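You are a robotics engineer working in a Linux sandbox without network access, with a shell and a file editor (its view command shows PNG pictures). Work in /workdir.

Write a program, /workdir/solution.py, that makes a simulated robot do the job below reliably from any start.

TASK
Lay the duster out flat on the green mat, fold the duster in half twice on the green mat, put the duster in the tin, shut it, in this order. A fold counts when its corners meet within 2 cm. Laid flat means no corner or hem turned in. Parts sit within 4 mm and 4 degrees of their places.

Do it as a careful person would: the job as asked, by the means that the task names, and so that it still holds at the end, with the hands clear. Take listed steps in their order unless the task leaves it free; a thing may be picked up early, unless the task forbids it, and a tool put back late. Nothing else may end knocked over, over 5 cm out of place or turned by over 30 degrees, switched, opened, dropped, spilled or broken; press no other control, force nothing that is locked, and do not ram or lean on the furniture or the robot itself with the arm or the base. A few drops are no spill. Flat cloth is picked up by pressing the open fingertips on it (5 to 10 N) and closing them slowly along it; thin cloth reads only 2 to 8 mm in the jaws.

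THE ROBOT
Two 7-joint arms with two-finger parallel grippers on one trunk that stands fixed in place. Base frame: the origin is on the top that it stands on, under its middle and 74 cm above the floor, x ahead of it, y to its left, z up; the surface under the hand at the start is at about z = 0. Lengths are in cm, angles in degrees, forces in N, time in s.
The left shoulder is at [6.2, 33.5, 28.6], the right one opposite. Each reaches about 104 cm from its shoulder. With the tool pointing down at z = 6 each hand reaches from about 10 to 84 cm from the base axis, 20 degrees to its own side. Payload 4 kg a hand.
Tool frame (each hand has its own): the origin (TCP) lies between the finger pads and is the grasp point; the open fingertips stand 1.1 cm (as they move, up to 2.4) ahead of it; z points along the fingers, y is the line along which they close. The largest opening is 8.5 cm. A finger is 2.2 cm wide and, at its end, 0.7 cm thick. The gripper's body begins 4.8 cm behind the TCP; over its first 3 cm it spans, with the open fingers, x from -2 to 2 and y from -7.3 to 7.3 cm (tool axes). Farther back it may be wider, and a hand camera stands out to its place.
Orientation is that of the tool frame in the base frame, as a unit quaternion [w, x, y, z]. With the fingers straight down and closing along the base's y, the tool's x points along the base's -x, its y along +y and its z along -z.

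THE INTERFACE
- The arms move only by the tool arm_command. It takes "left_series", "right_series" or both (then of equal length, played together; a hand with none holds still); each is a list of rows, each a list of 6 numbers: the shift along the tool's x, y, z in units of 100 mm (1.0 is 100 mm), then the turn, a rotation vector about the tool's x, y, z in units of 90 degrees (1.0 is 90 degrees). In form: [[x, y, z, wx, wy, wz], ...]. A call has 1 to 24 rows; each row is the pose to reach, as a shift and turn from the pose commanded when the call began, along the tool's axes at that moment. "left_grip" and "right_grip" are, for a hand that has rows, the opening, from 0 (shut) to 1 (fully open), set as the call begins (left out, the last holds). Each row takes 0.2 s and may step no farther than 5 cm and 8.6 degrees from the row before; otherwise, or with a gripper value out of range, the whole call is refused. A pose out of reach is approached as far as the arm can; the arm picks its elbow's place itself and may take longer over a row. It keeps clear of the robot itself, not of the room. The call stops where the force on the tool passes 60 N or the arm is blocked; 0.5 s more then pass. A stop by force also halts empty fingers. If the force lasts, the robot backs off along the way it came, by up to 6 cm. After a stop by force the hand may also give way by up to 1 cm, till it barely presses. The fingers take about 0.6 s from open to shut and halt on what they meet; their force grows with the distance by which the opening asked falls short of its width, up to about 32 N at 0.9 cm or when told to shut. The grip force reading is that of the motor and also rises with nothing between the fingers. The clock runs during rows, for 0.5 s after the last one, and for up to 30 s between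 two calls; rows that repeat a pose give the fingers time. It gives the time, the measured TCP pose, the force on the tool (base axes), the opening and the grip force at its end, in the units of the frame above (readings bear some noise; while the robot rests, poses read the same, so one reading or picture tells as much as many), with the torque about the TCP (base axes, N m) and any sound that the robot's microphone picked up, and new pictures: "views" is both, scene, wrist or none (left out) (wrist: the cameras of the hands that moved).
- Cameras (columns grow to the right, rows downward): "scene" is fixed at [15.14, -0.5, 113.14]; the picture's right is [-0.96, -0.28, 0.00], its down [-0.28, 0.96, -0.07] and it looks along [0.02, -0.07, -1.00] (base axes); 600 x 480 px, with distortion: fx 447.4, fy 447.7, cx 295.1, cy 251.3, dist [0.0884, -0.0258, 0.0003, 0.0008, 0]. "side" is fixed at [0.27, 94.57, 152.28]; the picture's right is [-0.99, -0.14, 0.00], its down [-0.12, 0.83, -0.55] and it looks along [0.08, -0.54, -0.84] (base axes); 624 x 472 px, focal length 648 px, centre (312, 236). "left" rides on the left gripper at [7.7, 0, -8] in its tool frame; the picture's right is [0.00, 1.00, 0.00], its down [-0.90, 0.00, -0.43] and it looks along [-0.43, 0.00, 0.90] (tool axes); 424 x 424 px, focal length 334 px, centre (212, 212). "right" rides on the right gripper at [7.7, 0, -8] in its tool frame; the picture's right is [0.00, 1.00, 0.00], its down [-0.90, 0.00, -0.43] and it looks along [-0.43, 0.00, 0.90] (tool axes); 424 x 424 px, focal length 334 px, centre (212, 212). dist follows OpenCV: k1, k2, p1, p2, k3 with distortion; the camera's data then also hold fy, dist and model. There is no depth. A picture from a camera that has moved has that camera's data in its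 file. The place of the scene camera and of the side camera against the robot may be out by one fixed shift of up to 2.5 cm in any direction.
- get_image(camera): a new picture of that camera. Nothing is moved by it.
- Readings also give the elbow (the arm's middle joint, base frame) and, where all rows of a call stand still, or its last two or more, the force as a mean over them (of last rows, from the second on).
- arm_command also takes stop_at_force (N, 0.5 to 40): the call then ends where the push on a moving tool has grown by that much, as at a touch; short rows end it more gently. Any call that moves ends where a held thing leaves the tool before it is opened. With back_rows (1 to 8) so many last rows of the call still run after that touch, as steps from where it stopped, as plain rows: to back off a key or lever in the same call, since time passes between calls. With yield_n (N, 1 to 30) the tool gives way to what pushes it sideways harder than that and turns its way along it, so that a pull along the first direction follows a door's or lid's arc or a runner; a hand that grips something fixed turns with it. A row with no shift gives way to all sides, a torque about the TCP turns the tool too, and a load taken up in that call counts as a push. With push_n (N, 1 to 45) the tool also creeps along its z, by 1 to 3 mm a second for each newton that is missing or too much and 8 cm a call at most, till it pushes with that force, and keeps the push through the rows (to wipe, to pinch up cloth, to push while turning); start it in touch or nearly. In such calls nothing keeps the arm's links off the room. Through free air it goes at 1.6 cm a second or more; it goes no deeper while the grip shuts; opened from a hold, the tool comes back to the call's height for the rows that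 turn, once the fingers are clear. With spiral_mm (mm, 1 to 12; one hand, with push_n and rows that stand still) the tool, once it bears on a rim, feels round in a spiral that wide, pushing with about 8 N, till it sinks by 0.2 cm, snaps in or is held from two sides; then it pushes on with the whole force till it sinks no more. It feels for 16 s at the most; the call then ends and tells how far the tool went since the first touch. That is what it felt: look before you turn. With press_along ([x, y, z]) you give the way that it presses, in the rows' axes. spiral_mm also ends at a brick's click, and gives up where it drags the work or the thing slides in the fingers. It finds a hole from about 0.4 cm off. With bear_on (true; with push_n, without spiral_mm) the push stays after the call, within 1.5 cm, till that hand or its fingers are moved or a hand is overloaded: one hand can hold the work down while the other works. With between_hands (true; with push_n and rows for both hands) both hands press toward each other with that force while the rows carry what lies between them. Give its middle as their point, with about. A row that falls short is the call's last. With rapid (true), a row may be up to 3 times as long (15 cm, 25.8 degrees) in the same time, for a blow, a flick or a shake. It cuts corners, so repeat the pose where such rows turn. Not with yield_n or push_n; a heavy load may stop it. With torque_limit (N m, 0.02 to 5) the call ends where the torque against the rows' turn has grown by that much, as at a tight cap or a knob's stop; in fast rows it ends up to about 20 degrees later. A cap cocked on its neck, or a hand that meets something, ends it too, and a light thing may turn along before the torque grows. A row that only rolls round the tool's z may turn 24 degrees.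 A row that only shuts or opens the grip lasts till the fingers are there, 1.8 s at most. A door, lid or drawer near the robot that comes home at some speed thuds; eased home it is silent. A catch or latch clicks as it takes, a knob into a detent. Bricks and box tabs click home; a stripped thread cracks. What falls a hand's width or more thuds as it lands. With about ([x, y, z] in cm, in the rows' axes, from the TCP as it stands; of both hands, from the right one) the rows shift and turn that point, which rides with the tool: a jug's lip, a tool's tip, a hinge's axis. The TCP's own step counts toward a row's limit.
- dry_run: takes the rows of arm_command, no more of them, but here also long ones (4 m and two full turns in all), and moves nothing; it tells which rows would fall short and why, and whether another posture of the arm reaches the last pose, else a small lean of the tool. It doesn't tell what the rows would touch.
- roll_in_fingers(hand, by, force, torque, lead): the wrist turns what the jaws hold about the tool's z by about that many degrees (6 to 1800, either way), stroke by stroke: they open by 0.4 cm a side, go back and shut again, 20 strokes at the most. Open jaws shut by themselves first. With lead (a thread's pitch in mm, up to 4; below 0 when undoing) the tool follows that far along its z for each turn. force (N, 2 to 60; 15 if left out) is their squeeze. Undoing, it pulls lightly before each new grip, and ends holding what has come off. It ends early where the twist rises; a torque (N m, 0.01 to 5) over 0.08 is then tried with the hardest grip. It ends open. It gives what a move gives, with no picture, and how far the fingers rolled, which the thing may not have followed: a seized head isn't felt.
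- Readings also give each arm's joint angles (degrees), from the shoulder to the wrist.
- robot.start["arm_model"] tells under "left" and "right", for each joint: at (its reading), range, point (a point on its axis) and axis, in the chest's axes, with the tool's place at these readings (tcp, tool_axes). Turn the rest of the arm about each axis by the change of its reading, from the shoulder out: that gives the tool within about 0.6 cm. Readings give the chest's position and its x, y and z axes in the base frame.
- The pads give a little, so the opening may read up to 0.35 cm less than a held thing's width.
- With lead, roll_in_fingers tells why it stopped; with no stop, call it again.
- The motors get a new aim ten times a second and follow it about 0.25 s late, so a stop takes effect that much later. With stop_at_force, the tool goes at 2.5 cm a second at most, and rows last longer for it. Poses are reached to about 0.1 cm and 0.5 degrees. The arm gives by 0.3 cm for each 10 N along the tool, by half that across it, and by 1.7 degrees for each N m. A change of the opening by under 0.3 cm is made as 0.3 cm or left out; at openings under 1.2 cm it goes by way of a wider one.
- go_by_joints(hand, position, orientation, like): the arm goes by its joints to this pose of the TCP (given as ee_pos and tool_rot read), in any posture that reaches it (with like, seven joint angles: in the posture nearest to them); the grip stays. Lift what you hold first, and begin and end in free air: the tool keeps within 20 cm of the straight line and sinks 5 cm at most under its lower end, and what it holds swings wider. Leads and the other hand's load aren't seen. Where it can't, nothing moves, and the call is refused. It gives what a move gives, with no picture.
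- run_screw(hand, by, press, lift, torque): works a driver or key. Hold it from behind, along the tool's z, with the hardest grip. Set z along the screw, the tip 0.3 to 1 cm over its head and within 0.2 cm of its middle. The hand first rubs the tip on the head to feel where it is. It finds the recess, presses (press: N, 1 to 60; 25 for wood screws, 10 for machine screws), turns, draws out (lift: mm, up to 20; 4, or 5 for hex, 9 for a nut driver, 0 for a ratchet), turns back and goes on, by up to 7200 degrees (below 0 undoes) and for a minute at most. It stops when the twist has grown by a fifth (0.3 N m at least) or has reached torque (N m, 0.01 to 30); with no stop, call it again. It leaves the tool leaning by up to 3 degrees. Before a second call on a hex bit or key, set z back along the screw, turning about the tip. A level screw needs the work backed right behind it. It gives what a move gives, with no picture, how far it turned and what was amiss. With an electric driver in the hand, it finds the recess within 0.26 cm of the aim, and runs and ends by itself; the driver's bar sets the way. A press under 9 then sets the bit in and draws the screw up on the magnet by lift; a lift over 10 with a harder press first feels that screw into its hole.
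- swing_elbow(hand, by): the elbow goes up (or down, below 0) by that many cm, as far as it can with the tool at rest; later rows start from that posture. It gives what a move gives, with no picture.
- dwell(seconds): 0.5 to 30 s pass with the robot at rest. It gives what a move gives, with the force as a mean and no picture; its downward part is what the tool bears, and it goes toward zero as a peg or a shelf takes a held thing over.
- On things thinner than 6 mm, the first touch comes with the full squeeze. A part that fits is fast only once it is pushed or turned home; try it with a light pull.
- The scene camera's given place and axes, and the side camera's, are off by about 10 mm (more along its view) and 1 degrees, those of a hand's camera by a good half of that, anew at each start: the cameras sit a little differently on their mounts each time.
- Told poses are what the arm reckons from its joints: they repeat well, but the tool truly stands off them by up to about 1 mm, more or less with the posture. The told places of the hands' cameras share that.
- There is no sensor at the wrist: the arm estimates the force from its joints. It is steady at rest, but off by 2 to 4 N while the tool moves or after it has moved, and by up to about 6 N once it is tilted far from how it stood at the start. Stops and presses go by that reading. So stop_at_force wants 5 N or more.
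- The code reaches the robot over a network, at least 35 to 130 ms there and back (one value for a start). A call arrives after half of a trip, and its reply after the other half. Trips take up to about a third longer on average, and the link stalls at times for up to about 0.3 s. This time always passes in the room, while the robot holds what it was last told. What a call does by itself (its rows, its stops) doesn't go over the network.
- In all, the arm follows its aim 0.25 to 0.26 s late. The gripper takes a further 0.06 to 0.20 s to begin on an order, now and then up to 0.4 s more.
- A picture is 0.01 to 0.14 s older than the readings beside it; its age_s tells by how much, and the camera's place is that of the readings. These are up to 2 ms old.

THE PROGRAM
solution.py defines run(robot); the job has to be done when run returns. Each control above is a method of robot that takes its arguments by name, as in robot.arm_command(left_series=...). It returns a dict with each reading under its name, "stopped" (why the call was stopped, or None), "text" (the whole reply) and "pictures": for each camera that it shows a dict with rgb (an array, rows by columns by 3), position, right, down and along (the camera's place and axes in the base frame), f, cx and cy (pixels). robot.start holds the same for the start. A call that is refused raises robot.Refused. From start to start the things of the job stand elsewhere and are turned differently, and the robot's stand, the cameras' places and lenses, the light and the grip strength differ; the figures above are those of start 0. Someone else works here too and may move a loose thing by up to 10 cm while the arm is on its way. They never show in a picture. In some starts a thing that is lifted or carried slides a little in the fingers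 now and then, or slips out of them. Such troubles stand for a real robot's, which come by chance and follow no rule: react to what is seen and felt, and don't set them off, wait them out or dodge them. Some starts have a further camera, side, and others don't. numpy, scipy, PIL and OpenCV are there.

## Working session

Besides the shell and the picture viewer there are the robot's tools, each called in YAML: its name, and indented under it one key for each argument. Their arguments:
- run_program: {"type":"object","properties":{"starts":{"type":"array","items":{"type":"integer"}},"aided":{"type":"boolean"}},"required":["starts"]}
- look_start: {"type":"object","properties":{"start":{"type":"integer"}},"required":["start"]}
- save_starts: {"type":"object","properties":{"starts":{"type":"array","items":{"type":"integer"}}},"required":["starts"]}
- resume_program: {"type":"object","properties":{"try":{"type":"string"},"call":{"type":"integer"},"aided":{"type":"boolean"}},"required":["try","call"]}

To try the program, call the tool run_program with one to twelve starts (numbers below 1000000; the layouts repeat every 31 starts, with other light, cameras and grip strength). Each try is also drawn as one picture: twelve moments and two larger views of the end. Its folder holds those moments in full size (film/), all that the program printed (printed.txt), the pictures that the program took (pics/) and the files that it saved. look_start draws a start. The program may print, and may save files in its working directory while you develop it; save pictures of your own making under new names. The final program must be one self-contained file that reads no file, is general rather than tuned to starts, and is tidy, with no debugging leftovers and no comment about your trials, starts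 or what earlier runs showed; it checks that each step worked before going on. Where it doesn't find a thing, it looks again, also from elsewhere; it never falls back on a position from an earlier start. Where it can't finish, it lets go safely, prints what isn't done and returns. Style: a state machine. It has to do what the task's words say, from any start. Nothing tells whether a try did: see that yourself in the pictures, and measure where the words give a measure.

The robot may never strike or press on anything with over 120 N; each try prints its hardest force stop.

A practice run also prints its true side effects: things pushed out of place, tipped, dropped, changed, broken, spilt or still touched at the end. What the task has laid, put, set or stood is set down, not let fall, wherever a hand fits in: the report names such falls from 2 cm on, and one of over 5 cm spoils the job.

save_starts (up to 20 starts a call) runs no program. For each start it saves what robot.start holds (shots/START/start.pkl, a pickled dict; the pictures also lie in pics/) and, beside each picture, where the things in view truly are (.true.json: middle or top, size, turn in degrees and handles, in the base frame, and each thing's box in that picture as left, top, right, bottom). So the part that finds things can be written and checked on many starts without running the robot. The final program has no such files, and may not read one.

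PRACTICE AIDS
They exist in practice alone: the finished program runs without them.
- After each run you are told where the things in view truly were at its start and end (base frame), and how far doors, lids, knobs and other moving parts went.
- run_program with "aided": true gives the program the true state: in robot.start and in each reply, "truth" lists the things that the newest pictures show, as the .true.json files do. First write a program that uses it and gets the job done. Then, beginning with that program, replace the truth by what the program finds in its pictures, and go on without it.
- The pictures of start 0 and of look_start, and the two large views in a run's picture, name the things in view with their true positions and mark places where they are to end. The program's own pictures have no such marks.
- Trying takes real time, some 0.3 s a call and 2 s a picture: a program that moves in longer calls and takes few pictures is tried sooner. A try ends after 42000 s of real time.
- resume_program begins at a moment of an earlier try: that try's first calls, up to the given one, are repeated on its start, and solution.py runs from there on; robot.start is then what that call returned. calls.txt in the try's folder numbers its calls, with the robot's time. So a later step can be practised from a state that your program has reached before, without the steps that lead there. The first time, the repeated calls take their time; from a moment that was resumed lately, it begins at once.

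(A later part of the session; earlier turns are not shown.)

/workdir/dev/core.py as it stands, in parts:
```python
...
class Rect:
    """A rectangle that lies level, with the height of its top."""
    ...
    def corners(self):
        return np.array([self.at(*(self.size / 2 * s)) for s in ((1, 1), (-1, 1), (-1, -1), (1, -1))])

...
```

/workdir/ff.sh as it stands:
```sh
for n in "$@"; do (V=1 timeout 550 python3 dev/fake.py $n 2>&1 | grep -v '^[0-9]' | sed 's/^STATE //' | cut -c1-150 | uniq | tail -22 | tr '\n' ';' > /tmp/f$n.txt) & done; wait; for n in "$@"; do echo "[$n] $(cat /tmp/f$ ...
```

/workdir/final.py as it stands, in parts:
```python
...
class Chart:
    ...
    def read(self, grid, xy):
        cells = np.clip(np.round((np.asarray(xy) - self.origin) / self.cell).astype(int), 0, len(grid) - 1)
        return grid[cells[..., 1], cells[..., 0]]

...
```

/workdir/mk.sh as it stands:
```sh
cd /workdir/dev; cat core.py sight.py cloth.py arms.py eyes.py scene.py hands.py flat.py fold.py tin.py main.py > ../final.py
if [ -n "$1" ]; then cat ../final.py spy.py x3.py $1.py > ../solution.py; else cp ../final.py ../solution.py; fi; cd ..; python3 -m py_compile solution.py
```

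```bash
cd /workdir && cat dev/scene.py dev/tin.py dev/fake.py dev/fold3.py dev/x3.py dev/spy.py
```

```text
# ---------------------------------------------------------------- the things

PARK = {"left": pose((20, 62), 26, 60), "right": pose((46, -36), 24, 0)}
ROOM = [Rect((115, 0), 0, (100, 400), 200), Rect((0, -111), 0, (400, 100), 200), Rect((50, 92), 0, (28, 100), 32)]
SEARCH = np.array([(36, -20), (42, 4), (30, -40), (18, -14), (24, 18)], float)
TIN_SIDE, TIN_HEIGHT, TIN_WALL = 18.6, 5.0, 0.5
LID_HEIGHT = 1.5


class Scene:
    """Finds the things and keeps where they were last seen."""

    def __init__(self, arms, eyes):
        self.arms, self.eyes = arms, eyes
        self.mat = self.tin = self.lid = self.duster = None
        self.mind()

    def mind(self, *boxes):
        """Sets which boxes the arms keep clear of, besides the room."""
        self.arms.boxes = ROOM + list(boxes)

    def park(self, hand):
        if dist(self.arms.where(hand)[:3], PARK[hand][:3]) > 2:
            self.arms.travel(hand, unwound(hand, PARK[hand]))

    def overview(self, colour, least):
        """A colour's largest patch on the work top, from the fixed camera, if need be with the arms aside."""
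        for aside in ((), HANDS):
            for hand in aside:
                self.park(hand)
            chart = Chart([self.eyes.snap("scene")], colour, (25, -10), 48, 0.5).keep_largest(2.0)
            if chart.area > least:
                return chart
        return None

    def find_mat(self):
        """Finds the mat, and by it how the hand cameras sit on their mounts."""
        seen = self.overview("green", 700)
        if seen is None:
            raise Trouble("the mat is not in sight")
        rough = bounding(seen.rim, 0.2)
        corner = max(rough.corners(), key=lambda c: c[0] - c[1])
        near = corner + (rough.centre - corner) * 0.35
        views = {"left": ((near, 32, 8, -140), (near, 26, 8, 50), (rough.centre, 56, 18, -40)),
                 "right": ((rough.centre, 56, 18, 70), (near, 26, 8, -30), (near, 32, 8, 170))}
        sights = []
        for hand, places in views.items():
            self.park(OTHER[hand])
            sights += [(hand, self.eyes.look(hand, *place)) for place in places]
        wide = Chart([sights[2][1], sights[3][1]], "green", rough.centre, 35, 0.4).keep_largest(1.5)
        if wide.area < 700:
            raise Trouble("the mat is not in sight")
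        mat, fixes = calibrate(sights, bounding(wide.rim, 0.2))
        self.mat = mat.facing(0)
        self.eyes.fixes.update(fixes)

    def find_boxes(self):
        """Finds the tin and its lid, from as many places as that takes."""
        self.park("left")
        sights = []
        for place in SEARCH:
            sights.append(self.eyes.look("right", place, 62, 20))
            found = {knob: square for square, knob in find_squares(sights, TIN_SIDE, (30, -15), 45, 0.45)}
            if len(found) == 2:
                self.tin, self.lid = fit_box(sights, found[False], TIN_HEIGHT)[0], fit_box(sights, found[True], LID_HEIGHT)[0]
                return self.mind(self.tin, self.lid)
        raise Trouble("the tin and its lid are not both in sight")

    def measure(self, box):
        """Looks closely at a box that was seen before, and follows it if it has been moved."""
        self.park("left")
        for turn in (None, None, 120):
            sight = self.eyes.look("right", box.centre, 32 + box.top, 12, turn and self.arms.where("right")[3] + turn)
            before = box.centre
            if self.follow(box, [sight]) > 0.6 and dist(box.centre, before) < 4:
                return sight
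        self.tin = self.lid = None
        raise Trouble("the tin or its lid is not where it was")

    @staticmethod
    def follow(box, sights):
        """Fits a box's place to sights; gives the share of its outline that they bear out."""
        guesses = [box] + [square for square, _ in find_squares(sights, TIN_SIDE, box.centre, 13, 0.15)[:1]]
        fit, share = max((fit_box(sights, guess, box.top) for guess in guesses), key=lambda f: f[1])
        if share > 0.25:
            box.centre, box.yaw = fit.centre, nearest(fit.yaw, box.yaw, 90)
        return share

    def find_duster(self):
        """The duster's outline, from as many places as it takes to see nearly all of it."""
        if self.duster is None:
            seen = self.overview("yellow", 40)
            self.duster = SEARCH[0] if seen is None else seen.rim.mean(0)
        hand = "left" if self.duster[1] < -8 and self.duster[0] < 25 else "right"
        self.park(OTHER[hand])
        sights, places = [], list(SEARCH)
        while len(sights) < 3 and places:
            yaw = self.arms.where(hand)[3] + 110 if sights else None
            sights.append(self.eyes.look(hand, self.duster, 48, 16, yaw))
            outline = Outline(sights, self.duster, 30)
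            if outline.area < 60:
                sights, self.duster = [], places.pop(0)
                continue
            self.duster = outline.centre
            if outline.open.mean() > 0.95:
                break
        if not sights:
            self.duster = None
            raise Trouble("the duster is not in sight")
        return outline

    def support(self, xy):
        """The height of what cloth lies on at a place."""
        return self.lid.top if self.lid.outside(xy) < 1 else 0.0


# ---------------------------------------------------------------- the tin

# Place along the tin, height and lean of the hand while it lays the hanging packet into it.
STOW_PATH = ((-2, 22, 0), (-3, 16, 5), (-6, 13.3, 12), (-4.5, 11.3, 15), (-1.5, 9.3, 15), (1.5, 6.3, 15), (3, 3.8, 20), (3.4, 2.2, 20))
KNOB_GRIP = 1.7
SEATED = 4.3


def free_place(tin, home, lid, zones):
    """The place nearest to home where the tin is out of some zones, and how much better it is than its own."""
    def overlap(box, other):
        return max(1 - min(other.outside(box.rim()).min(), box.outside(other.corners()).min()), 0)

    def cost(box):
        between = Rect((box.centre + tin.centre) / 2, (box.yaw + tin.yaw) / 2, TIN_SIDE)
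        return (dist(box.centre, home.centre) + abs(box.yaw - yaw) / 6
                + 12 * sum(overlap(box, zone) for zone in zones)
                + 200 * (sum(overlap(box, solid) for solid in (lid, *ROOM[:2])) + overlap(between, lid)))

    yaw = nearest(home.yaw, tin.yaw, 90)
    shifts = product(range(-6, 25, 2), range(-26, 9, 2), (0, nearest(zones[0].yaw - yaw, 0, 90)))
    best = min((Rect(home.centre + [x, y], yaw + turn, TIN_SIDE, TIN_HEIGHT) for x, y, turn in shifts), key=cost)
    return best, cost(tin) - cost(best)


def move_tin(arms, scene, goal):
    """Takes the tin by a wall and sets it down at goal."""
    hand, tin = "right", scene.tin
    turn, reach = goal.yaw - tin.yaw, (TIN_SIDE - TIN_WALL) / 2
    out = tin.yaw + np.repeat([0, 90, 180, 270], 2)
    poses = unwound(hand, [pose(tin.centre + reach * unit(a), 2.2, a + side) for a, side in zip(out, [90, -90] * 4)])
    ends = np.array([turned(p, goal.centre + reach * unit(a + turn), turn) for a, p in zip(out, poses)])
    room = np.minimum(room_for(hand, poses, ROOM), room_for(hand, ends, ROOM))
    best = (np.minimum(room, 5) - abs(poses[:, 3] - arms.where(hand)[3]) / 200).argmax()
    p, end = poses[best], ends[best]
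    arms.travel(hand, p + 5 * UP, grip={hand: 3.6})
    if arms.move({hand: p}, step=1.0, stop_at_force=8):
        arms.hold([hand], 2, grip={hand: 0})
    if arms.holds(hand):
        arms.move({hand: [p + 1.2 * UP, end + 1.2 * UP]}, step=1.5, turn=5)
        arms.touch(hand, arms.where(hand) - 1.6 * UP, 6)
        tin.centre, tin.yaw = goal.centre + (arms.where(hand) - end)[:2], goal.yaw
    arms.hold([hand], 2, grip={hand: 3.0})
    arms.move({hand: arms.where(hand) + 9 * UP})


def stow_packet(hands, outline, packet):
    """Lifts the folded duster by the middle of its last fold and lays it into the tin."""
    scene, arms, tin = hands.scene, hands.arms, hands.scene.tin
    tip, plans = Tip(outline.rim_toward(packet.centre, packet.yaw), packet.yaw + 180, 0), []
    for way in nearest(tin.yaw + np.arange(0, 360, 90), packet.yaw):
        end = tin.centre + STOW_PATH[-1][0] * unit(way)
        hand, p, cost = hands.nearer_hand(tip, AT_PACKET, [(end, way - packet.yaw)], "right")
        room = room_for(hand, pose(end, 3, p[3] + way - packet.yaw, STOW_PATH[-1][2], way), ROOM)[0]
        plans.append((cost + ((way - packet.yaw) / 120)**2 + max(3 - room, 0), way, hand, p))
    _, way, hand, p = min(plans, key=lambda plan: plan[0])
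    scene.park(OTHER[hand])
    hands.take(hand, p, tip, AT_PACKET, outline)
    p = arms.where(hand)
    hands.carry({hand: [pose(p[:2] + back * unit(tip.inward), z, p[3]) for back, z in ((2, 6), (6, 14), (6, 22))]})
    scene.mind(scene.lid)
    scene.duster = tin.centre
    for _ in range(3):
        way, aim = nearest(tin.yaw, way, 90), tin.centre
        route = [pose(aim + ahead * unit(way), z, p[3] + way - packet.yaw, lean, way) for ahead, z, lean in STOW_PATH]
        hands.carry({hand: [arms.where(hand) * (1 - UP) + 22 * UP] + route[:2]})
        if scene.follow(tin, [hands.eyes.snap(hand)]) > 0.2 and dist(tin.centre, aim) < 0.7:
            break
    hands.carry({hand: route[2:5]}, step=1.2)
    hands.carry({hand: route[5:]}, step=1.2, stop_at_force=12)
    arms.hold([hand], 3, grip={hand: arms.width(hand) + 1.3})
    arms.move({hand: pose(aim + 6.2 * unit(way), 1.8, route[-1][3], -8, way)}, step=1.0, stop_at_force=6)
    hands.lift(hand)
    scene.mind(tin, scene.lid)


def lies_in_tin(sight, tin):
    """Whether the duster is seen inside the tin, with nothing of it on or over the rim."""
    chart = Chart([sight], "yellow", tin.centre, 16, 0.15, z=TIN_HEIGHT, blue_hides=False)
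    depth = tin.outside(chart.xy[chart.mask])
    inside, over = ((depth < -TIN_WALL).sum() * chart.cell**2, (depth > -TIN_WALL / 2).sum() * chart.cell**2)
    return inside > 80 and over < 0.6


def put_lid_on(arms, scene):
    """Takes the lid by its knob and presses it onto the tin; True if it went home."""
    tin, lid = scene.tin, scene.lid
    turn = nearest(tin.yaw - lid.yaw, 0, 90)
    yaws, leans = np.array(list(product(range(0, 360, 15), range(-20, 21, 5)))).T
    heights = lid.top - LID_HEIGHT + KNOB_GRIP + 1.1 * np.sin(np.radians(abs(leans)))
    plans = []
    for hand in HANDS:
        poses = unwound(hand, [pose(lid.centre, z, yaw, lean, yaw) for z, yaw, lean in zip(heights, yaws, leans)])
        ends = np.array([turned(p, tin.centre, turn) for p in poses]) + SEATED * UP
        room = np.min([room_for(hand, q, ROOM) for q in (poses, (poses + ends) / 2, ends)], axis=0)
        cost = (2 * np.maximum(2 - room, 0)**2 + (leans / 10)**2 + 3 * (hand == "left")
                + abs(poses[:, 3] - arms.where(hand)[3]) / 200)
        plans.append((cost.min(), hand, poses[cost.argmin()]))
    _, hand, p = min(plans, key=lambda plan: plan[0])
    scene.park(OTHER[hand])
    arms.travel(hand, p + 4 * UP, grip={hand: 5.0})
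    if not arms.touch(hand, p, 6):
        arms.hold([hand], 2, grip={hand: 0})
    home = False
    if arms.holds(hand) and arms.width(hand) > 2:
        p = arms.where(hand)
        seat = turned(p, tin.centre, turn) + (SEATED + LID_HEIGHT - lid.top) * UP
        home = seat_lid(arms, hand, p, seat)
        lid.centre, lid.yaw, lid.top = (tin.centre, tin.yaw, SEATED + LID_HEIGHT) if home else (lid.centre, lid.yaw, lid.top)
    arms.hold([hand], 2, grip={hand: 5.0})
    arms.move({hand: arms.where(hand) + 8 * UP})
    return home


def seat_lid(arms, hand, start, seat):
    """Carries the held lid to its seat and presses it home; if it does not go in, takes it back."""
    over, lifted = seat + 1.8 * UP, start + UP * (seat[2] + 1.8 - start[2])
    carried = arms.move({hand: [lifted, over]}, step=2.5, turn=5)
    zero = np.clip(arms.force(hand)[2], -4, 4)
    if carried and arms.touch(hand, seat - 0.9 * UP, 6) and abs(arms.where(hand)[2] - seat[2]) < 0.25:
        arms.press(hand, [arms.where(hand)] * 3, zero + 10)
        return True
    if arms.holds(hand) and arms.move({hand: [arms.where(hand) + 1.5 * UP, lifted, start + UP]}, step=2.5, turn=5):
        arms.touch(hand, start - 0.9 * UP, 6)
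    return False
# kinematic stand-in for the robot with a crude renderer, to check plans offline:  fake.py LAYOUT
import numpy as np,pickle,copy,sys,cv2,json,time
from scipy.spatial.transform import Rotation as Rot
class Fake:
    class Refused(Exception): pass
    def __init__(s,n,S,flat=None):
        s.S=S; start=pickle.load(open(f'/workdir/shots/{n}/start.pkl','rb')); T={t['name']:t for t in json.load(open(f'/workdir/shots/{n}/pics/000_scene.true.json'))['things']}
        s.pics=start['pictures']; s.r={k:v for k,v in start.items() if k not in('pictures','arm_model')}; s.r.update(stopped=None,text=''); s.t=0
        s.tin=S.Rect(T['tin']['centre'],T['tin']['yaw'],18.6,5); s.lid=S.Rect(T['tin lid']['centre'],T['tin lid']['yaw'],18.8,1.5)
        c=np.array(T['duster']['own_corners'])[:,:2]; d=c[3]-c[2]; d/=np.linalg.norm(d); n_=np.array([d[1],-d[0]]); m=(c[2]+c[3])/2
        s.poly=np.array([c[2],c[2]+6*(d+n_),m+7*n_,c[3]+6*(n_-d),c[3],c[3]-6*(n_+d),m-8*n_,c[2]+6*(d-n_)]); s.own=[6,7,0,4]
        if flat: s.poly=S.Rect(flat[:2],flat[2],flat[3:5]).corners(); s.own=[0,1,2,3]
        s.rng=np.random.default_rng(n); s.held={}; s.start=s.reply(['scene','left','right'])
    def picture(s,c):
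        S=s.S; p=dict(s.pics[c])
        if c in S.HANDS:
            P,R=s.tcp(c); p.update(position=(P+R@[7.7,0,-8]).tolist(),right=R[:,1].tolist(),down=(R@[-.9026,0,-.4305]).tolist(),along=(R@[-.4305,0,.9026]).tolist())
        p.pop('dist',None); H,W=p['rgb'].shape[:2]; v,u=np.indices((H,W)); A=np.array([p['right'],p['down'],p['along']])
        ray=np.dstack([(u-p['cx'])/p['f'],(v-p['cy'])/p.get('fy',p['f']),np.ones((H,W))])@A; o=np.array(p['position'])
        g=lambda z:o[:2]+ray[...,:2]*((z-o[2])/np.minimum(ray[...,2:],-1e-3))
        im=np.full((H,W,3),150,np.uint8); im[S.Rect((15,17),0,(36.6,37.6)).outside(g(.2))<0]=(40,100,65)
        for z in(0,2.5,5): im[s.tin.outside(g(z))<0]=(30,50,105)
        G=np.zeros((1400,1400),np.uint8); cv2.fillPoly(G,[np.int32((s.poly+60)*10)],1); q=np.clip((g(.3)+60)*10+.5,0,1399).astype(int); im[(G[q[...,1],q[...,0]]>0)&((s.tin.outside(g(5))<-.5)|(s.tin.outside(s.poly.mean(0))>0))]=(170,130,20)
        for z in(s.lid.top-1.5,s.lid.top): im[s.lid.outside(g(z))<0]=(30,50,105)
        im[np.linalg.norm(g(s.lid.top+1.2)-s.lid.centre,axis=-1)<1.4]=160
        p['rgb']=im; return p
    def tcp(s,h): w,x,y,z=s.r[h+'_tool_rot']; return np.array(s.r[h+'_ee_pos']),Rot.from_quat([x,y,z,w]).as_matrix()
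    def where(s,h): a=s.S.Arms.__new__(s.S.Arms); a.reading=s.r; return a.where(h)
    def reply(s,cams):
        s.r['time']=round(s.t,1)
        return dict(copy.deepcopy(s.r),pictures={c:s.picture(c) for c in cams},truth=[dict(name='duster',centre=s.poly.mean(0).tolist(),own_corners=np.c_[s.poly[s.own],[.3]*4].round(1).tolist(),top_z=1,lies_open=.5),dict(name='tin',top=0)]+[dict(name=k,centre=b.centre.round(2).tolist(),yaw=b.yaw,tilt=0) for k,b in(('tin',s.tin),('tin lid',s.lid))] if cams else [])
    def _set(s,h,p,R):
        S=s.S; x,y,z,w=Rot.from_matrix(R).as_quat(); s.r[h+'_ee_pos']=p.round(2).tolist(); s.r[h+'_tool_rot']=[w,x,y,z]
        q,e,_=S.posture(h,s.where(h)); s.r[h+'_joint angles']=(q[0]*S.MIRROR[h]).tolist(); s.r[h+'_elbow']=e[0].tolist()
    def arm_command(s,**k):
        S=s.S; s.top=0; s.r['stopped']=None; hs=[h for h in S.HANDS if h+'_series' in k]; old={h:s.where(h) for h in hs}
        for h in hs:
            rows=np.array(k[h+'_series']); p,R=s.tcp(h); z=np.vstack([np.zeros(6),rows]); m=3 if k.get('rapid') else 1
            Q=Rot.from_rotvec(z[:,3:]*90,degrees=True); w=old[h]
            if len(rows)>24 or np.linalg.norm(np.diff(z[:,:3],axis=0),axis=1).max()>.5*m or np.degrees((Q[:-1].inv()*Q[1:]).magnitude()).max()>8.6*m: raise s.Refused('step')
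            if h+'_grip' in k:
                s.r[h+'_grip_width']=k[h+'_grip']*8.5
                if k[h+'_grip']>.05: s.held.pop(h,None)
                elif h not in s.held:
                    if w[2]<1.2 and cv2.pointPolygonTest(np.float32(s.poly),tuple(map(float,w[:2])),True)>-.5: s.held[h]='poly'
                    elif np.linalg.norm(w[:2]-s.lid.centre)<1.5: s.held[h]='lid'
                    elif abs(s.tin.outside(w[:2]))<1.5: s.held[h]='tin'
                if h in s.held: s.r[h+'_grip_width']=dict(poly=.22,tin=.4,lid=2.5)[s.held[h]]
            for r in rows: s._set(h,p+R@r[:3]*10,R@Rot.from_rotvec(r[3:]*90,degrees=True).as_matrix()); s.top=max(s.top,s.where(h)[2])
            floor={'tin':2.2,'lid':1.7+4.3*(S.dist(s.where(h)[:2],s.tin.centre)<3)}.get(s.held.get(h),.3)
            if 'stop_at_force' in k and s.where(h)[2]<floor: p,R=s.tcp(h); s._set(h,p+[0,0,floor-s.where(h)[2]],R); s.r['stopped']='force'
            if 'push_n' in k and h+'_grip' not in k and h not in s.held and S.dist(old[h][:2],s.where(h)[:2])>.5:
                w=s.where(h); t=np.radians(np.clip(w[3]-old[h][3],-2,9)); s.poly=(s.poly-old[h][:2])@np.array([[np.cos(t),np.sin(t)],[-np.sin(t),np.cos(t)]])+w[:2]
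        cloth=[h for h in s.held if s.held[h]=='poly']
        if len(cloth)==2 and len(hs)==2:
            a,b=s.where('left'),s.where('right'); m=(a+b)[:2]/2; d=(a-b)[:2]/S.dist(a[:2],b[:2]); n=np.array([d[1],-d[0]]); mv=m-(old['left']+old['right'])[:2]/2
            if abs(mv@n)>2: s.dirn=n*np.sign(mv@n)
            if max(a[2],b[2])>1.9 and abs(mv@n)>0: s.high=max(s.top,getattr(s,'high',0))
            wide=S.dist(a[:2],b[:2])>17; rnd=lambda k:s.rng.normal(size=2)*k
            if min(a[2],b[2])<3.8 and getattr(s,'high',0)>8:
                if s.high>28: r=S.Rect(m-9.4*s.dirn+rnd(1),S.heading(d)+rnd(3)[0],27.7)
                elif wide: r=S.Rect(m-5.2*s.dirn+rnd(.5),S.heading(d)+rnd(1.5)[0],(28,14.2))
                elif s.high>18: r=S.Rect(s.tin.centre,s.tin.yaw,14.2)
                else: r=S.Rect(m-5.2*s.dirn+rnd(.5),S.heading(d)+rnd(2)[0],14.2)
                s.poly=r.corners(); s.own=[0,1,2,3]; s.high=0
        else:
            for h in hs:
                if h in s.held:
                    w=s.where(h); t=np.radians(w[3]-old[h][3]); R=np.array([[np.cos(t),np.sin(t)],[-np.sin(t),np.cos(t)]])
                    if s.held[h]=='poly':
                        area=cv2.contourArea(np.float32(s.poly))
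                        if len(s.poly)==4 and area<250:
                            if s.tin.outside(w[:2])<0 and w[2]<4: s.poly=S.Rect(s.tin.centre,s.tin.yaw,14.2).corners()
                        elif len(s.poly)==4 and area<450:
                            if old[h][2]>8 and w[2]<4: s.poly=S.Rect(w[:2]+[0,2.2],0,14.2).corners()
                        elif len(cloth)==1 and S.dist(w[:2],old[h][:2])>12:
                            u=S.unit(-95+s.rng.normal()*8); v=np.array([-u[1],u[0]]); c=w[:2]
                            u=S.unit(-108+s.rng.normal()*5); v=np.array([-u[1],u[0]]); s.poly=np.array([c-2*u,c+8*u-4*v,c+22*u-9*v,c+36*u,c+20*u+16*v,c+14*u+10*v,c+9*u+5*v]); s.own=[0,2,3,4]
                    else:
                        b=getattr(s,s.held[h]); b.centre=(b.centre-old[h][:2])@R+w[:2]; b.yaw+=np.degrees(t)
                        if s.held[h]=='lid': b.top+=w[2]-old[h][2]
        s.t+=len(rows)*.2+.6; v=k.get('views','none')
        return s.reply((hs if v in('wrist','both') else [])+(['scene'] if v in('scene','both') else []))
    def go_by_joints(s,hand,position,orientation,like):
        w,x,y,z=orientation; s.r[hand+'_joint angles']=like; s._set(hand,np.array(position),Rot.from_quat([x,y,z,w]).as_matrix()); return s.reply([])
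    def dwell(s,seconds): s.t+=seconds; return s.reply([])
    def get_image(s,camera): r=s.reply([camera]); return dict(time=None,pictures=r['pictures'],text='',truth=r['truth'])
if __name__=='__main__':
    import os; sys.path.insert(0,'/workdir'); import solution as S
    n=int(sys.argv[1]); d=f'/workdir/runs/fake_start{n}'; os.system(f'rm -rf {d}; mkdir -p {d}'); os.chdir(d)
    f=Fake(n%31,S,[float(v) for v in sys.argv[2:]]); t=time.process_time(); S.run(f); print('sim',round(f.t),'cpu',round(time.process_time()-t))

STARTS=[int(s) for s in '7 9 10 11 12 13 16 17 18 20 21 22'.split()]
def idx(): return STARTS.index(startno()) if startno() in STARTS else startno()%12
LIMIT.update(t=1000,real=4800)
_drag=Spreader.drag
def drag(self,outline,attempt):
    if attempt or idx()%2==0: return _drag(self,outline,attempt)
    note('>> slide'); mat,arms=self.scene.mat,self.arms; way=unit(mat.yaw+75); P=PRESSING._replace(depth=3.2,opening=1.3,push=7.0); plans=[]
    for tip in outline.tips+[outline.farthest(heading(way))]:
        hand,p,cost=self.hands.nearer_hand(tip,P,[(mat.at(*DRAG_PATH[-1][0]),nearest(mat.yaw-97-tip.inward,0))],'left')
        plans.append((cost-3*tip.quality-tip.place@way,hand,p,tip))
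    _,hand,p,tip=min(plans,key=lambda x:x[0]); self.scene.park(OTHER[hand])
    lean=np.hypot(*p[4:]); p=pose(p[:2],.6,p[3],max(lean,14),tip.inward) if p[4:]@unit(tip.inward)>-1 else p
    self.hands.hover(hand,p,P.opening)
    push=arms.bear_on(hand,p,P.opening,P.push)+P.push
    start=arms.where(hand); route,place,facing=[],start[:2],tip.inward
    for spot,z in DRAG_PATH[1:]:
        spot=mat.at(*spot); facing=nearest(heading(place-spot),facing); route.append(turned(start,spot,facing-tip.inward)); place=spot
    rows=arms.trace(arms.steer({hand:route},fixed_end=False),1.3,6)[hand]
    for part in (rows[:3],rows[3:6],rows[6:9],rows[9:12],rows[12:]):
        part=part.copy(); part[:,2]=arms.where(hand)[2]
        if not arms.press(hand,part,push,views='wrist' if VIEWS else 'none'): break
    self.hands.lift(hand); self.scene.duster=mat.at(11,-2)
Spreader.drag=drag
_ft=Job.fold_twice
def fold_twice(self):
    global AT_STRIP
    LIMIT['look']=1; AT_STRIP=AT_STRIP._replace(layers=[.33,.25,.39][idx()%3]); return _ft(self)
Job.fold_twice=fold_twice
def check_folds(self):
    note('STATE check_folds after call',self.robot.n); dump(self,'check_folds')
    o=self.scene.find_duster(); self.folded_shape(o,FOLDED)
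    return 'put_back' if o.area<260 else self.start_over()
Job.check_folds=check_folds
def stow(self):
    note('STATE stow after call',self.robot.n); dump(self,'stow')
    global AT_PACKET
    AT_PACKET=AT_PACKET._replace(layers=[.6,.5,.7][idx()%3]); side=[-90,-90,90,90][idx()%4]; note('>> S%d'%side)
    o=self.scene.find_duster(); stow_packet(self.hands,o,o.fit((FOLDED,FOLDED)).facing(side)); return 'check_tin'
Job.stow=stow

import os, sys, traceback, builtins
ROBOT=None; VIEWS=not os.environ.get('V')
def startno(): return int(os.getcwd().split('start')[-1])
def note(*a): ROBOT.note(*a)
def print(*a): builtins.print(*a); note('PRINT',*a)
def fmt(v):
    if isinstance(v,Rect): return f'R({v.centre.round(2).tolist()} {v.yaw:.1f} {v.size.round(1).tolist()} t{v.top:.1f})'
    if isinstance(v,Tip): return f'Tip({v.place.round(1).tolist()} {v.inward:.0f} q{v.quality:.2f})'
    if isinstance(v,Outline): return f'Outline(a{v.area/784:.3f} open{v.open.mean() if len(v.open) else 0:.2f} {fmt(v.tips)})'
    if isinstance(v,Pair): return f'Pair(c{v.cost:.1f} along{v.along:.0f} {fmt(v.tips)} {fmt(v.poses)})'
    if isinstance(v,np.ndarray): return str(v.round(1).tolist())
    if isinstance(v,(list,tuple)): return '['+' '.join(fmt(x) for x in v)+']'
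    if isinstance(v,dict): return '{'+' '.join(f'{k}:{fmt(x)}' for k,x in v.items())+'}'
    if isinstance(v,(float,np.floating)): return f'{v:.2f}'
    if isinstance(v,(str,int,bool,np.bool_,type(None))): return str(v)
    return '.'
def watch(owner,name,before=False):
    f=globals()[name] if owner is None else getattr(owner,name)
    def g(*a,**k):
        if before: note('>>',name,fmt([x for x in a if not isinstance(x,Outline)]))
        r=f(*a,**k)
        if not before: note('==',name,fmt([x for x in a if not isinstance(x,Outline)]),'->',fmt(r))
        return r
    if owner is None: globals()[name]=g
    else: setattr(owner,name,staticmethod(g) if isinstance(owner.__dict__[name],staticmethod) else g)
_play=Arms.play
def play(self,rows,*a,**k):
    m=self.margin(rows)
    if len(m)>6 or m.min()<1: self.robot.note('  margin',m.min().round(1),'at',m.argmin(),'of',len(m),{h:np.round(r[-1]).tolist() for h,r in rows.items()})
    if m.min()<0.5 and os.environ.get('V'):
        for i in range(len(m)):
            if m[i]<0.5: builtins.print(self.robot.n+1,i,m[i].round(1),[(h[0],rows[h][i].round().astype(int).tolist(),float(clearance(h,rows[h][i],self.boxes).round(1)[0]),int(joint_margin(h,rows[h][i])[0])) for h in rows])
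    if (len(rows)==2 or LIMIT.get('look') and self.holds(next(iter(rows)))) and not a and 'views' not in k and 'push_n' not in k and VIEWS: k['views']='both'
    return _play(self,rows,*a,**k)
Arms.play=play
def dump(job,state):
    sc=job.scene
    _pk.dump(dict(state=state,gains=job.eyes.gains,fixes=job.eyes.fixes,shut=job.arms.shut,duster=sc.duster,
        rects={k:getattr(sc,k) and vars(getattr(sc,k)) for k in('mat','tin','lid')},
        home=job.tin_home and vars(job.tin_home),job={k:v for k,v in vars(job).items() if isinstance(v,(int,bool))}),open(f'state{job.robot.n:03d}.pk','wb'))
def load(job,path):
    d=_pk.load(open(path,'rb')); sc=job.scene
    job.eyes.gains,job.eyes.fixes,job.arms.shut,sc.duster=d['gains'],d['fixes'],d['shut'],d['duster']
    for k,v in d['rects'].items(): setattr(sc,k,v and Rect(**v))
    vars(job).update(d['job']); job.tin_home=d['home'] and Rect(**d['home']); sc.mind(sc.tin,sc.lid); dump(job,d['state']); return d['state']
class Enough(BaseException): pass
LIMIT=dict(t=900,real=4500)
def staged(name):
    f=getattr(Job,name)
    def g(self):
        if self.arms.reading['time']-self.robot.start['time']>LIMIT['t'] or _tm.time()-self.robot.t0>LIMIT['real']: raise Enough
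        note('STATE',name,'after call',self.robot.n,'t',self.arms.reading['time']); dump(self,name)
        if os.environ.get('V'): builtins.print('STATE',name,self.robot.n,self.arms.reading['time'])
        return f(self)
    setattr(Job,name,g)
for _n in LEFT_TO_DO: staged(_n)
for _o,_n in ((Outline,'misfit'),(Outline,'flaws'),(Outline,'differs'),(Scene,'follow'),(Scene,'find_duster'),(Spreader,'plan_lay'),(Hands,'hover'),(Arms,'pinch'),
              (None,'free_place'),(None,'lies_in_tin'),(None,'put_lid_on'),(None,'seat_lid'),(None,'resting_place')): watch(_o,_n)
for _o,_n in ((Spreader,'drag'),(Spreader,'lay'),(Spreader,'tug'),(Spreader,'smooth'),(Spreader,'place'),(Spreader,'trail'),(Pair,'take'),(Pair,'stretch'),(Pair,'release'),(Hands,'take'),(None,'move_tin'),(Job,'let_go')): watch(_o,_n,True)
def begin(robot):
    global ROBOT
    ROBOT=Spy(robot); return Job(ROBOT)
def guarded(f,*a):
    try: f(*a)
    except Enough: print('ENOUGH')
    except Exception: print(traceback.format_exc())
def run(robot): guarded(begin(robot).run)


import pickle as _pk, time as _tm
class Spy:
    def __init__(s,r):
        s._r=r; s.start=r.start; s.Refused=r.Refused; s.n=0; s.t0=_tm.time(); s.f=open('log.txt','w'); s.truth={}; s._keep(r.start)
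    def note(s,*a): s.f.write(' '.join(map(str,a))+'\n'); s.f.flush()
    def _keep(s,r):
        for t in r.get('truth',[]) or []: s.truth[t['name']]=t if 'centre' in t else s.truth.get(t['name'],t)
        if r.get('pictures'):
            d=dict(r); d['pictures']={c:dict(p,rgb=cv2.imencode('.png',p['rgb'])[1]) for c,p in r['pictures'].items()}
            _pk.dump(d,open(f'r{s.n:03d}.pkl','wb'))
            for t in r.get('truth',[]) or []:
                if t['name'][:3]=='tin' and 'centre' in t: s.note('    B',t['name'],t['centre'],t['yaw'],t['tilt'])
                if t['name']=='duster': s.note('    T',t['own_corners'],'top',t['top_z'],'open',t['lies_open'],{k:v for k,v in t.items() if k not in('name','own_corners','top_z','lies_open','corners','box','centre')} or '')
    def __getattr__(s,name):
        def f(**k):
            s.n+=1
            try: r=getattr(s._r,name)(**k)
            except s.Refused as e: s.note(s.n,name,'REFUSED',e); raise
            o={a:b for a,b in k.items() if not a.endswith('series') and a not in('press_along','orientation','like') and b!='none'}
            s.note(s.n,name[:4],f"t={r.get('time')} real={_tm.time()-s.t0:.0f}",o,(r.get('stopped') or '')[:110], r['text'][:300] if name=='dry_run' else [l for l in r['text'].split('\n') if 'reach' in l or not l.startswith(('time','left','right','chest')) and 'stopped' not in l] or '')
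            for h in HANDS:
                if (h+'_series' in k or k.get('hand')==h) and h+'_ee_pos' in r:
                    s.note('   ',h[0],r[h+'_ee_pos'],'F',r[h+'_wrist_force'],'w',r[h+'_grip_width'],r[h+'_finger_force'],'q',[round(x) for x in r[h+'_joint angles']],'e',[round(x) for x in r[h+'_elbow']])
            s._keep(r)
            return r
        return f
```

```bash
cd /workdir && cat dev/sight.py; cat st.py v.py t15.py t16.py lg.py
```

```text
# ---------------------------------------------------------------- pictures

CAMERA_PLACE = np.array([7.7, 0, -8.0])
CAMERA_AIM = np.array([-0.33, 0, 0.944])
MOUNT_ERROR = (0.5, 0.5, 0.7, 0.5, 0.5, 0.5)
MAT_SIDE = 37.1
TINT_LEVEL = {"yellow": 0.33, "green": 0.22, "blue": 0.25}
FIXED_BALLS = (np.vstack([np.linspace(a, b, 2 + int(dist(a, b) / 2)) for a, b, _ in FIXED_RODS]),
               np.hstack([np.full(2 + int(dist(a, b) / 2), r) for a, b, r in FIXED_RODS]))


def white_gains(rgb):
    """Channel gains that make the greyish parts of a picture grey."""
    pixels = rgb.reshape(-1, 3).astype(float)
    top, low = pixels.max(1), pixels.min(1)
    greys = pixels[(top - low < 0.25 * top) & (top > 40) & (top < 245)]
    if len(greys) < 1000:
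        return np.ones(3)
    return 1 / np.median(greys / greys.mean(1, keepdims=True), axis=0)


class Sight:
    """One picture: its camera, how yellow, green and blue it is, and where the robot hides the room."""

    def __init__(self, picture, gains, fix, balls, opening=None):
        self.told_place = np.array(picture["position"], float)
        self.told_axes = np.array([picture["right"], picture["down"], picture["along"]], float).T
        self.focal = np.array([picture["f"], picture.get("fy", picture["f"])], float)
        self.middle = np.array([picture["cx"], picture["cy"]], float)
        self.lens = picture.get("dist", (0,) * 5)
        self.correct(fix)
        r, g, b = cv2.GaussianBlur((picture["rgb"] * gains).astype(np.float32), (0, 0), 0.7).transpose(2, 0, 1)
        top = np.max([r, g, b], axis=0) + 10
        self.tint = {"yellow": np.minimum(r - b, 1.3 * (g - b)) / top, "green": np.minimum(g - r, 2 * (g - b)) / top,
                     "blue": np.minimum(b - r, 1.6 * (b - g)) / top}
        self.clear = np.pad(np.ones(np.array(r.shape) - 6, np.uint8), 3)
        for centre, radius in zip(*balls):
            depth = (centre - self.place) @ self.axes[:, 2]
            if depth > max(radius, 0.5 * dist(centre, self.place)):
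                size = radius * self.focal[0] * dist(centre, self.place) / depth**2
                cv2.circle(self.clear, self.pixels(centre).round().astype(int).tolist(), int(size), 0, -1)
        if opening is not None:
            rows, columns = np.indices(r.shape) - self.middle[::-1, None, None]
            self.clear[(rows > 25 + 3 * opening) & (abs(columns) > 13 * opening - 18) | (rows > 180)] = 0

    def correct(self, fix):
        """Shifts (cm) and turns (degrees) the camera in its own axes."""
        self.place = self.told_place + self.told_axes @ fix[:3]
        self.axes = self.told_axes @ Rot.from_rotvec(fix[3:], degrees=True).as_matrix()

    def pixels(self, points):
        p = (points - self.place) @ self.axes
        x, y = np.clip(np.moveaxis(p[..., :2] / np.maximum(p[..., 2:], 1e-3), -1, 0), -1.5, 1.5)
        k1, k2, p1, p2, k3 = self.lens
        r = np.minimum(x * x + y * y, 1.2)
        gain = 1 + k1 * r + k2 * r**2 + k3 * r**3
        bent = [x * gain + 2 * p1 * x * y + p2 * (r + 2 * x * x), y * gain + p1 * (r + 2 * y * y) + 2 * p2 * x * y]
        return np.stack(bent, -1) * self.focal + self.middle

    def ground(self, pixels, z):
        """Where the rays of a hand camera's pixels meet the level z."""
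        rays = np.c_[(pixels - self.middle) / self.focal, np.ones(len(pixels))] @ self.axes.T
        return self.place[:2] + rays[:, :2] * ((z - self.place[2]) / np.minimum(rays[:, 2:], -1e-3))

    def sample(self, points, colour, blue_hides):
        """Whether each point of a grid has the colour, and whether it can be seen."""
        at = self.pixels(points).astype(np.float32)
        clear = self.clear.copy()
        if colour == "yellow" and blue_hides:
            clear[cv2.dilate(np.uint8(self.tint["blue"] > TINT_LEVEL["blue"]), None, iterations=2) > 0] = 0
        return (cv2.remap(self.tint[colour], at, None, cv2.INTER_LINEAR) > TINT_LEVEL[colour],
                cv2.remap(clear, at, None, cv2.INTER_NEAREST) > 0)

    def outline(self, colour):
        """Pixels on the outer edges of a colour's large patches, where nothing lies over them."""
        fine = np.uint8(cv2.resize(self.tint[colour], None, fx=3, fy=3) > TINT_LEVEL[colour])
        fine = cv2.morphologyEx(fine, cv2.MORPH_CLOSE, cv2.getStructuringElement(cv2.MORPH_ELLIPSE, (25, 25)))
        patches = cv2.findContours(fine, cv2.RETR_EXTERNAL, cv2.CHAIN_APPROX_NONE)[0]
        points = np.vstack([np.zeros((0, 2))] + [p[::8, 0] for p in patches if len(p) > 300]) / 3 - 1 / 3
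        plain = self.clear.copy()
        for other in {"yellow", "blue"} - {colour}:
            plain[self.tint[other] > TINT_LEVEL[other]] = 0
        columns, rows = points.round().astype(int).T
        return points[cv2.erode(plain, None, iterations=4)[rows, columns] > 0]


class Chart:
    """A view of one colour from straight above, merged from sights."""

    def __init__(self, sights, colour, centre, reach, cell, z=0.3, blue_hides=True):
        self.cell, self.origin = cell, np.asarray(centre[:2], float) - reach
        steps = np.arange(0, 2 * reach, cell)
        self.xy = np.stack(np.meshgrid(steps, steps), -1) + self.origin
        points = np.dstack([self.xy, np.full(self.xy.shape[:2], z)])
        coloured, visible = np.array([s.sample(points, colour, blue_hides) for s in sights]).swapaxes(0, 1)
        self.seen = visible.any(0)
        self.seen[[0, -1]] = self.seen[:, [0, -1]] = False
        self.mask = self.seen & (coloured | ~visible).all(0)

    def places(self, cells):
        return self.origin + np.asarray(cells) * self.cell

    def read(self, grid, xy):
        cells = np.clip(np.round((np.asarray(xy) - self.origin) / self.cell).astype(int), 0, len(grid) - 1)
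        return grid[cells[..., 1], cells[..., 0]]

    def disc(self, radius):
        n = int(round(radius / self.cell))
        return np.uint8(np.hypot(*np.mgrid[-n:n + 1, -n:n + 1]) <= n + 0.3)

    def keep_largest(self, gap):
        """Drops all but the largest patch, with its narrow gaps and its holes filled."""
        closed = cv2.morphologyEx(np.uint8(self.mask), cv2.MORPH_CLOSE, self.disc(gap))
        patches = cv2.findContours(closed, cv2.RETR_EXTERNAL, cv2.CHAIN_APPROX_NONE)[0]
        self.rim, filled = np.zeros((0, 2)), np.zeros_like(closed)
        if patches:
            rim = max(patches, key=cv2.contourArea)
            self.rim = self.places(rim[:, 0])
            cv2.drawContours(filled, [rim], 0, 1, -1)
        self.mask = filled > 0
        self.area = self.mask.sum() * self.cell**2
        return self


def bounding(points, top=0.0):
    centre, size, yaw = cv2.minAreaRect(np.float32(points))
    return Rect(centre, yaw, size, top)


def calibrate(sights, mat):
    """The mat, and each hand camera's small offset on its mount, from the mat's edges in several sights."""
    edges = [(hand, s, s.outline("green")) for hand, s in sights]
    edges = [(hand, s, e[abs(mat.outside(s.ground(e, mat.top))) < 2.5]) for hand, s, e in edges]

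    def unpack(v):
        return Rect(v[:2], v[2], v[3:5], mat.top), {"left": v[5:11], "right": v[11:]}

    def misfit(v, limit):
        rect, fixes = unpack(v)
        parts = [v[5:] / np.tile(MOUNT_ERROR, 2), [7 * (rect.size.mean() - MAT_SIDE)]]
        for hand, s, e in edges:
            s.correct(fixes[hand])
            parts.append(limit * np.tanh(rect.outside(s.ground(e, rect.top)) / limit) / 0.6)
        return np.hstack(parts)

    v = np.r_[mat.centre, mat.yaw, mat.size, np.zeros(12)]
    for limit in (2.0, 0.3):
        v = least_squares(misfit, v, args=(limit,), max_nfev=40).x
    return unpack(v)


def find_squares(sights, side, centre, reach, least):
    """Blue squares near a place, best first, each with whether it has a knob in its middle."""
    chart, cloth = (Chart(sights, colour, centre, reach + side, 0.5, 2.0, False) for colour in ("blue", "yellow"))
    plain = chart.seen & ~chart.mask & ~cloth.mask
    votes = np.float32(chart.mask) - plain
    offsets = np.stack(np.meshgrid(*[np.arange(-32, 33) * chart.cell] * 2), -1)
    yaws, scores = np.arange(0, 90, 6), []
    for yaw in yaws:
        outside = Rect((0, 0), yaw, side).outside(offsets)
        kernel = (outside < 0) - 0.5 * ((outside > 1) & (outside < 3.5))
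        scores.append(cv2.filter2D(votes, -1, kernel / (outside < 0).sum(), borderType=cv2.BORDER_CONSTANT))
    scores, found = np.array(scores) * (np.linalg.norm(chart.xy - centre, axis=-1) < reach), []
    while len(found) < 2 and scores.max() > least:
        k, row, column = np.unravel_index(scores.argmax(), scores.shape)
        square = Rect(chart.xy[row, column], yaws[k], side)
        scores[:, square.outside(chart.xy) < 0.35 * side] = 0
        middle = np.linalg.norm(chart.xy - square.centre, axis=-1) < 4
        found.append((square, (middle & plain).sum() * chart.cell**2 > 2))
    return found


def fit_box(sights, guess, top):
    """Fits the outline of a blue box to the sights; gives it with the share of its outline that fits."""
    levels = np.linspace(0, top, 5)
    rays = np.hstack([[s.ground(e, z) for z in levels] for s in sights for e in [s.outline("blue")]])
    rays = rays[:, abs(guess.outside(rays).min(0)) < 2.5]
    if rays.shape[1] < 30:
        return guess, 0.0

    def misfit(v):
        return np.r_[Rect(v[:2], v[2], v[3]).outside(rays).min(0), v[3] - guess.size[0]]

    v = np.r_[guess.centre, guess.yaw, guess.size[0]]
    for scale in (0.6, 0.08):
        v = least_squares(misfit, v, loss="cauchy", f_scale=scale, max_nfev=40).x
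    box = Rect(v[:2], v[2], v[3], top)
    fitting = rays[-1, abs(misfit(v)[:-1]) < 0.2] - box.centre
    return box, len(np.unique(np.degrees(np.arctan2(fitting[:, 1], fitting[:, 0])) // 15)) / 24
# st.py SIZE COLS run[:from-to] ...: top-down picture at each find_duster, labelled with what followed
from off import *
import pickle,os
size,cols=int(sys.argv[1]),int(sys.argv[2]); cx,cy,reach=map(float,os.environ.get('A','20,14,27').split(',')); ims=[]
for run in sys.argv[3:]:
    lo,hi=0,9999
    if ':' in run: run,r=run.split(':'); lo,hi=map(int,r.split('-'))
    st=pickle.load(open(sorted(glob.glob(f'runs/{run}/state*.pk'))[-1],'rb')); items=[]; n=0; pics=[]; last=None
    for l in open(f'runs/{run}/log.txt'):
        m=re.match(r'(\d+) \w+ t=',l)
        if m:
            n=int(m[1])
            if "'wrist'" in l: pics.append(n)
        if l.startswith('STATE'): pics=[]
        if l.startswith('== find_duster'): last=[pics[-1],[],re.search(r'Outline\((a\S+)',l)[1]]; items.append(last)
        if last and re.match(r'>> (drag|lay|tug|\w+)|STATE (fold|check|stow|put)|PRINT',l) and l.split()[1] not in('take','trail','stretch','release','let_go','move_tin'): last[1].append(l.split()[1][:8] if l[0]!='P' else '!')
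    for n,acts,area in items:
        if not lo<=n<=hi: continue
        d=ld(run,n); r=R0(); r.start=d; a=Arms(r); c=[k for k in d['pictures'] if k in HANDS][0]; p=d['pictures'][c]
        s=Sight(p,st['gains'][c],st['fixes'][c],((),()),a.width(c)); s.rgb=p['rgb']; t={t['name']:t for t in d.get('truth',[])}.get('duster')
        o=Outline([s],(cx,cy) if not t or t['centre'][1]>-8 else t['centre'][:2],reach); o.rim=o.rim[:0]
        ims.append(draw(s,o,t and np.array(t['own_corners']),f"{run[9:]}.{n} {t and t['lies_open']} {area} {' '.join(acts)}",size))
    if os.environ.get('R'):
        while len(ims)%cols: ims.append(0*ims[0])
show(ims,cols)
# v.py cols H run:n:cam ...   (cam: l r s d)
import sys;from ld import *
cols,H=int(sys.argv[1]),int(sys.argv[2]);ims=[];C=dict(l='left',r='right',s='scene',d='side')
run=None
for a in sys.argv[3:]:
    if '_' in a: run=a;continue
    n=int(a.rstrip('lrsd'))
    for c in a.lstrip('0123456789'):
        im=ld(run,n)['pictures'][C[c]]['rgb'][:,:,::-1]
        im=cv2.resize(im,(int(im.shape[1]*H/im.shape[0]),H),interpolation=cv2.INTER_AREA if H<im.shape[0] else cv2.INTER_CUBIC)
        cv2.putText(im,f'{run[:3]}.{run[9:]} {n}{c}',(3,14),0,.5,(0,0,255),1);ims.append(im)
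rows=[np.hstack(ims[i:i+cols]) for i in range(0,len(ims),cols)]
W=max(r.shape[1] for r in rows)
cv2.imwrite('/workdir/m.png',np.vstack([np.pad(r,((0,0),(0,W-r.shape[1]),(0,0))) for r in rows]))
# flat states of a run index: truth vs measured
from t13 import *
idx=sys.argv[1]; lo=float(sys.argv[2]) if len(sys.argv)>2 else .92
for run in sorted(glob.glob(f'runs/{idx}_start*'),key=lambda s:int(s.split('start')[1])):
    run=run[5:]; L=open(f'runs/{run}/log.txt').read().split('\n'); acts={}; n=0; cur=None
    for l in L:
        m=re.match(r'(\d+) \w+ t=',l)
        if m and "'wrist'" in l: n=int(m[1])
        if l.startswith('== find_duster'): cur=n; acts[cur]=[]
        if cur and re.match(r'>> (drag|lay|smooth|place|W\d|\w*wipe|iron|peel)|STATE fold_once',l): acts[cur].append(l.split()[1])
    for n,S,t in looks(run):
        if not t or t['lies_open']<lo: continue
        o=Outline(S,t['centre'][:2],30); sh=o.fit((SIDE,SIDE)); tips=o.corner_tips(sh); sl,bu=o.flaws(tips)
        C=np.array(t['own_corners']); d=np.sort([dist(C[0,:2],C[2,:2]),dist(C[1,:2],C[3,:2])]); sides=np.linalg.norm((C-np.roll(C,1,0))[:,:2],axis=1)
        print(f"{run[9:]}.{n} {t['lies_open']} d{d.round(1)} s{sides.min():.1f} z{C[:,2]} top{t['top_z']} | sh {o.share(sh):.3f} slack {sl:.1f} bulge {bu:.1f} q{[round(float(x.quality),1) for x in tips]}",*acts.get(n,[]))
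# pinches (width/force) and troubles per run
import sys,re,glob
for run in sorted(glob.glob(f'runs/{sys.argv[1]}_start*'),key=lambda s:int(s.split('start')[1])):
    out=[];last={};n=0;act=''
    for l in open(run+'/log.txt'):
        m=re.match(r'(\d+) \w+ t=',l)
        if m:
            n=int(m[1])
            if 'left the tool' in l: out.append(f'LEFT@{n}')
            if 'out of reach' in l: out.append(f'REACH@{n}')
            if 'blocked' in l: out.append(f'BLOCK@{n}')
        m=re.match(r'    ([lr]) .* w (\S+) (\S+)',l)
        if m: last[m[1]]=f'{float(m[2]):.2f}/{float(m[3]):.0f}'
        m=re.match(r'>> (drag|lay|V\d)|STATE (fold_once|stow|fold_twice)',l)
        if m: out.append('|'+(m[1] or m[2]))
        if l.startswith('== pinch'): h=l.split()[3][0]; out.append(h+last[h])
        if l.startswith('PRINT'): out.append(f'!{n}:'+l.split(':')[-1].strip()[-22:].replace(' ','_'))
    print(run[9:],*out)
# compact log: lg.py run from to
import sys,re
L=open(f'/workdir/runs/{sys.argv[1]}/log.txt').read().split('\n');a,b=int(sys.argv[2]),int(sys.argv[3]);n=0;out=''
for l in L:
    m=re.match(r'(\d+) \w+ t=(\S+) real=\d+ (\{.*?\})(.*)',l)
    if m:
        n=int(m[1])
        if a<=n<=b:
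            o=re.sub(r"'views': '\w+',? ?|'position.*\]|[{}']",'',m[3]);o=re.sub(r'(\.\d\d)\d+',r'\1',o).replace('stop_at_force','saf').replace('_grip','')
            rest=re.sub(r"stopped in .*?force on the tool ch[^\[]*",'STOP ',m[4]); rest=re.sub(r"'hardest press.*",'',rest)
            out+=f"\n{n} t{m[2]} {o} "+rest.strip()[:200]
    elif a<=n<=b:
        if re.match(r'    [lr] ',l): out+=' |'+re.sub(r',| q .*','',l.strip()) if len(sys.argv)<5 else ' |'+l.strip().replace(',','')
        elif l.startswith('  margin'): out+=' M'+l.split()[1]
        elif l.startswith('    T'): out+=' '+l.strip().replace(',','') if 'T' in __import__('os').environ else ''
        elif l.startswith('    B'): out+=' '+l.strip().replace(',','')
        else: out+='\n  # '+l[:260]
print(out)
```

```bash
cd /workdir && python3 - <<'E'
p='dev/fake.py'; s=open(p).read()
s=s.replace("dict(poly=.22,tin=.4,lid=2.5)","dict(poly=.9 if cv2.contourArea(np.float32(s.poly))<450 and len(s.poly)==4 else .22,tin=.4,lid=2.5)")
s=s.replace("if old[h][2]>8 and w[2]<4: s.poly=S.Rect(w[:2]+[0,2.2],0,14.2).corners()","if s.top>8 and 1.8<w[2]<4: s.poly=S.Rect(w[:2]+[0,2.2],0,14.2).corners()")
open(p,'w').write(s)
E
sh mk.sh fold3; time sh ff.sh 7 9 10 11
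```

```text
[7] find_things 0 0;make_room 22 31.4;make_room 31 45.2;spread 33 47.8;spread 52 75.6;spread 87 133.0;spread 102 152.8;spread 116 180.4;fold_once 123 196.8;fold_twice 150 242.8;put_back 178 283.6;put_back 187 298.6;check_tin 212 338.6;shut 214 340.8;sim 359 cpu 25;
[9] find_things 0 0;make_room 22 31.4;make_room 31 45.6;spread 33 48.2;spread 50 75.4;spread 87 139.2;spread 102 158.8;fold_once 108 171.6;fold_twice 136 221.8;put_back 164 262.4;put_back 173 278.0;check_tin 198 318.8;shut 200 321.0;sim 339 cpu 25;
[10] find_things 0 0;make_room 22 31.4;make_room 31 45.2;spread 33 47.8;spread 52 76.8;spread 87 134.0;spread 102 154.0;spread 116 181.8;fold_once 123 198.2;fold_twice 150 244.2;put_back 178 285.0;put_back 187 299.2;check_tin 212 337.6;shut 214 339.8;sim 358 cpu 26;
[11] find_things 0 0;make_room 22 31.4;make_room 31 45.8;spread 33 48.4;spread 50 74.2;spread 86 136.0;spread 101 156.2;spread 115 183.2;fold_once 122 199.6;fold_twice 149 246.2;put_back 177 287.2;put_back 186 301.6;check_tin 211 340.0;shut 213 342.2;sim 360 cpu 27;
real	0m55.469s
user	1m45.507s
sys	0m2.106s
```

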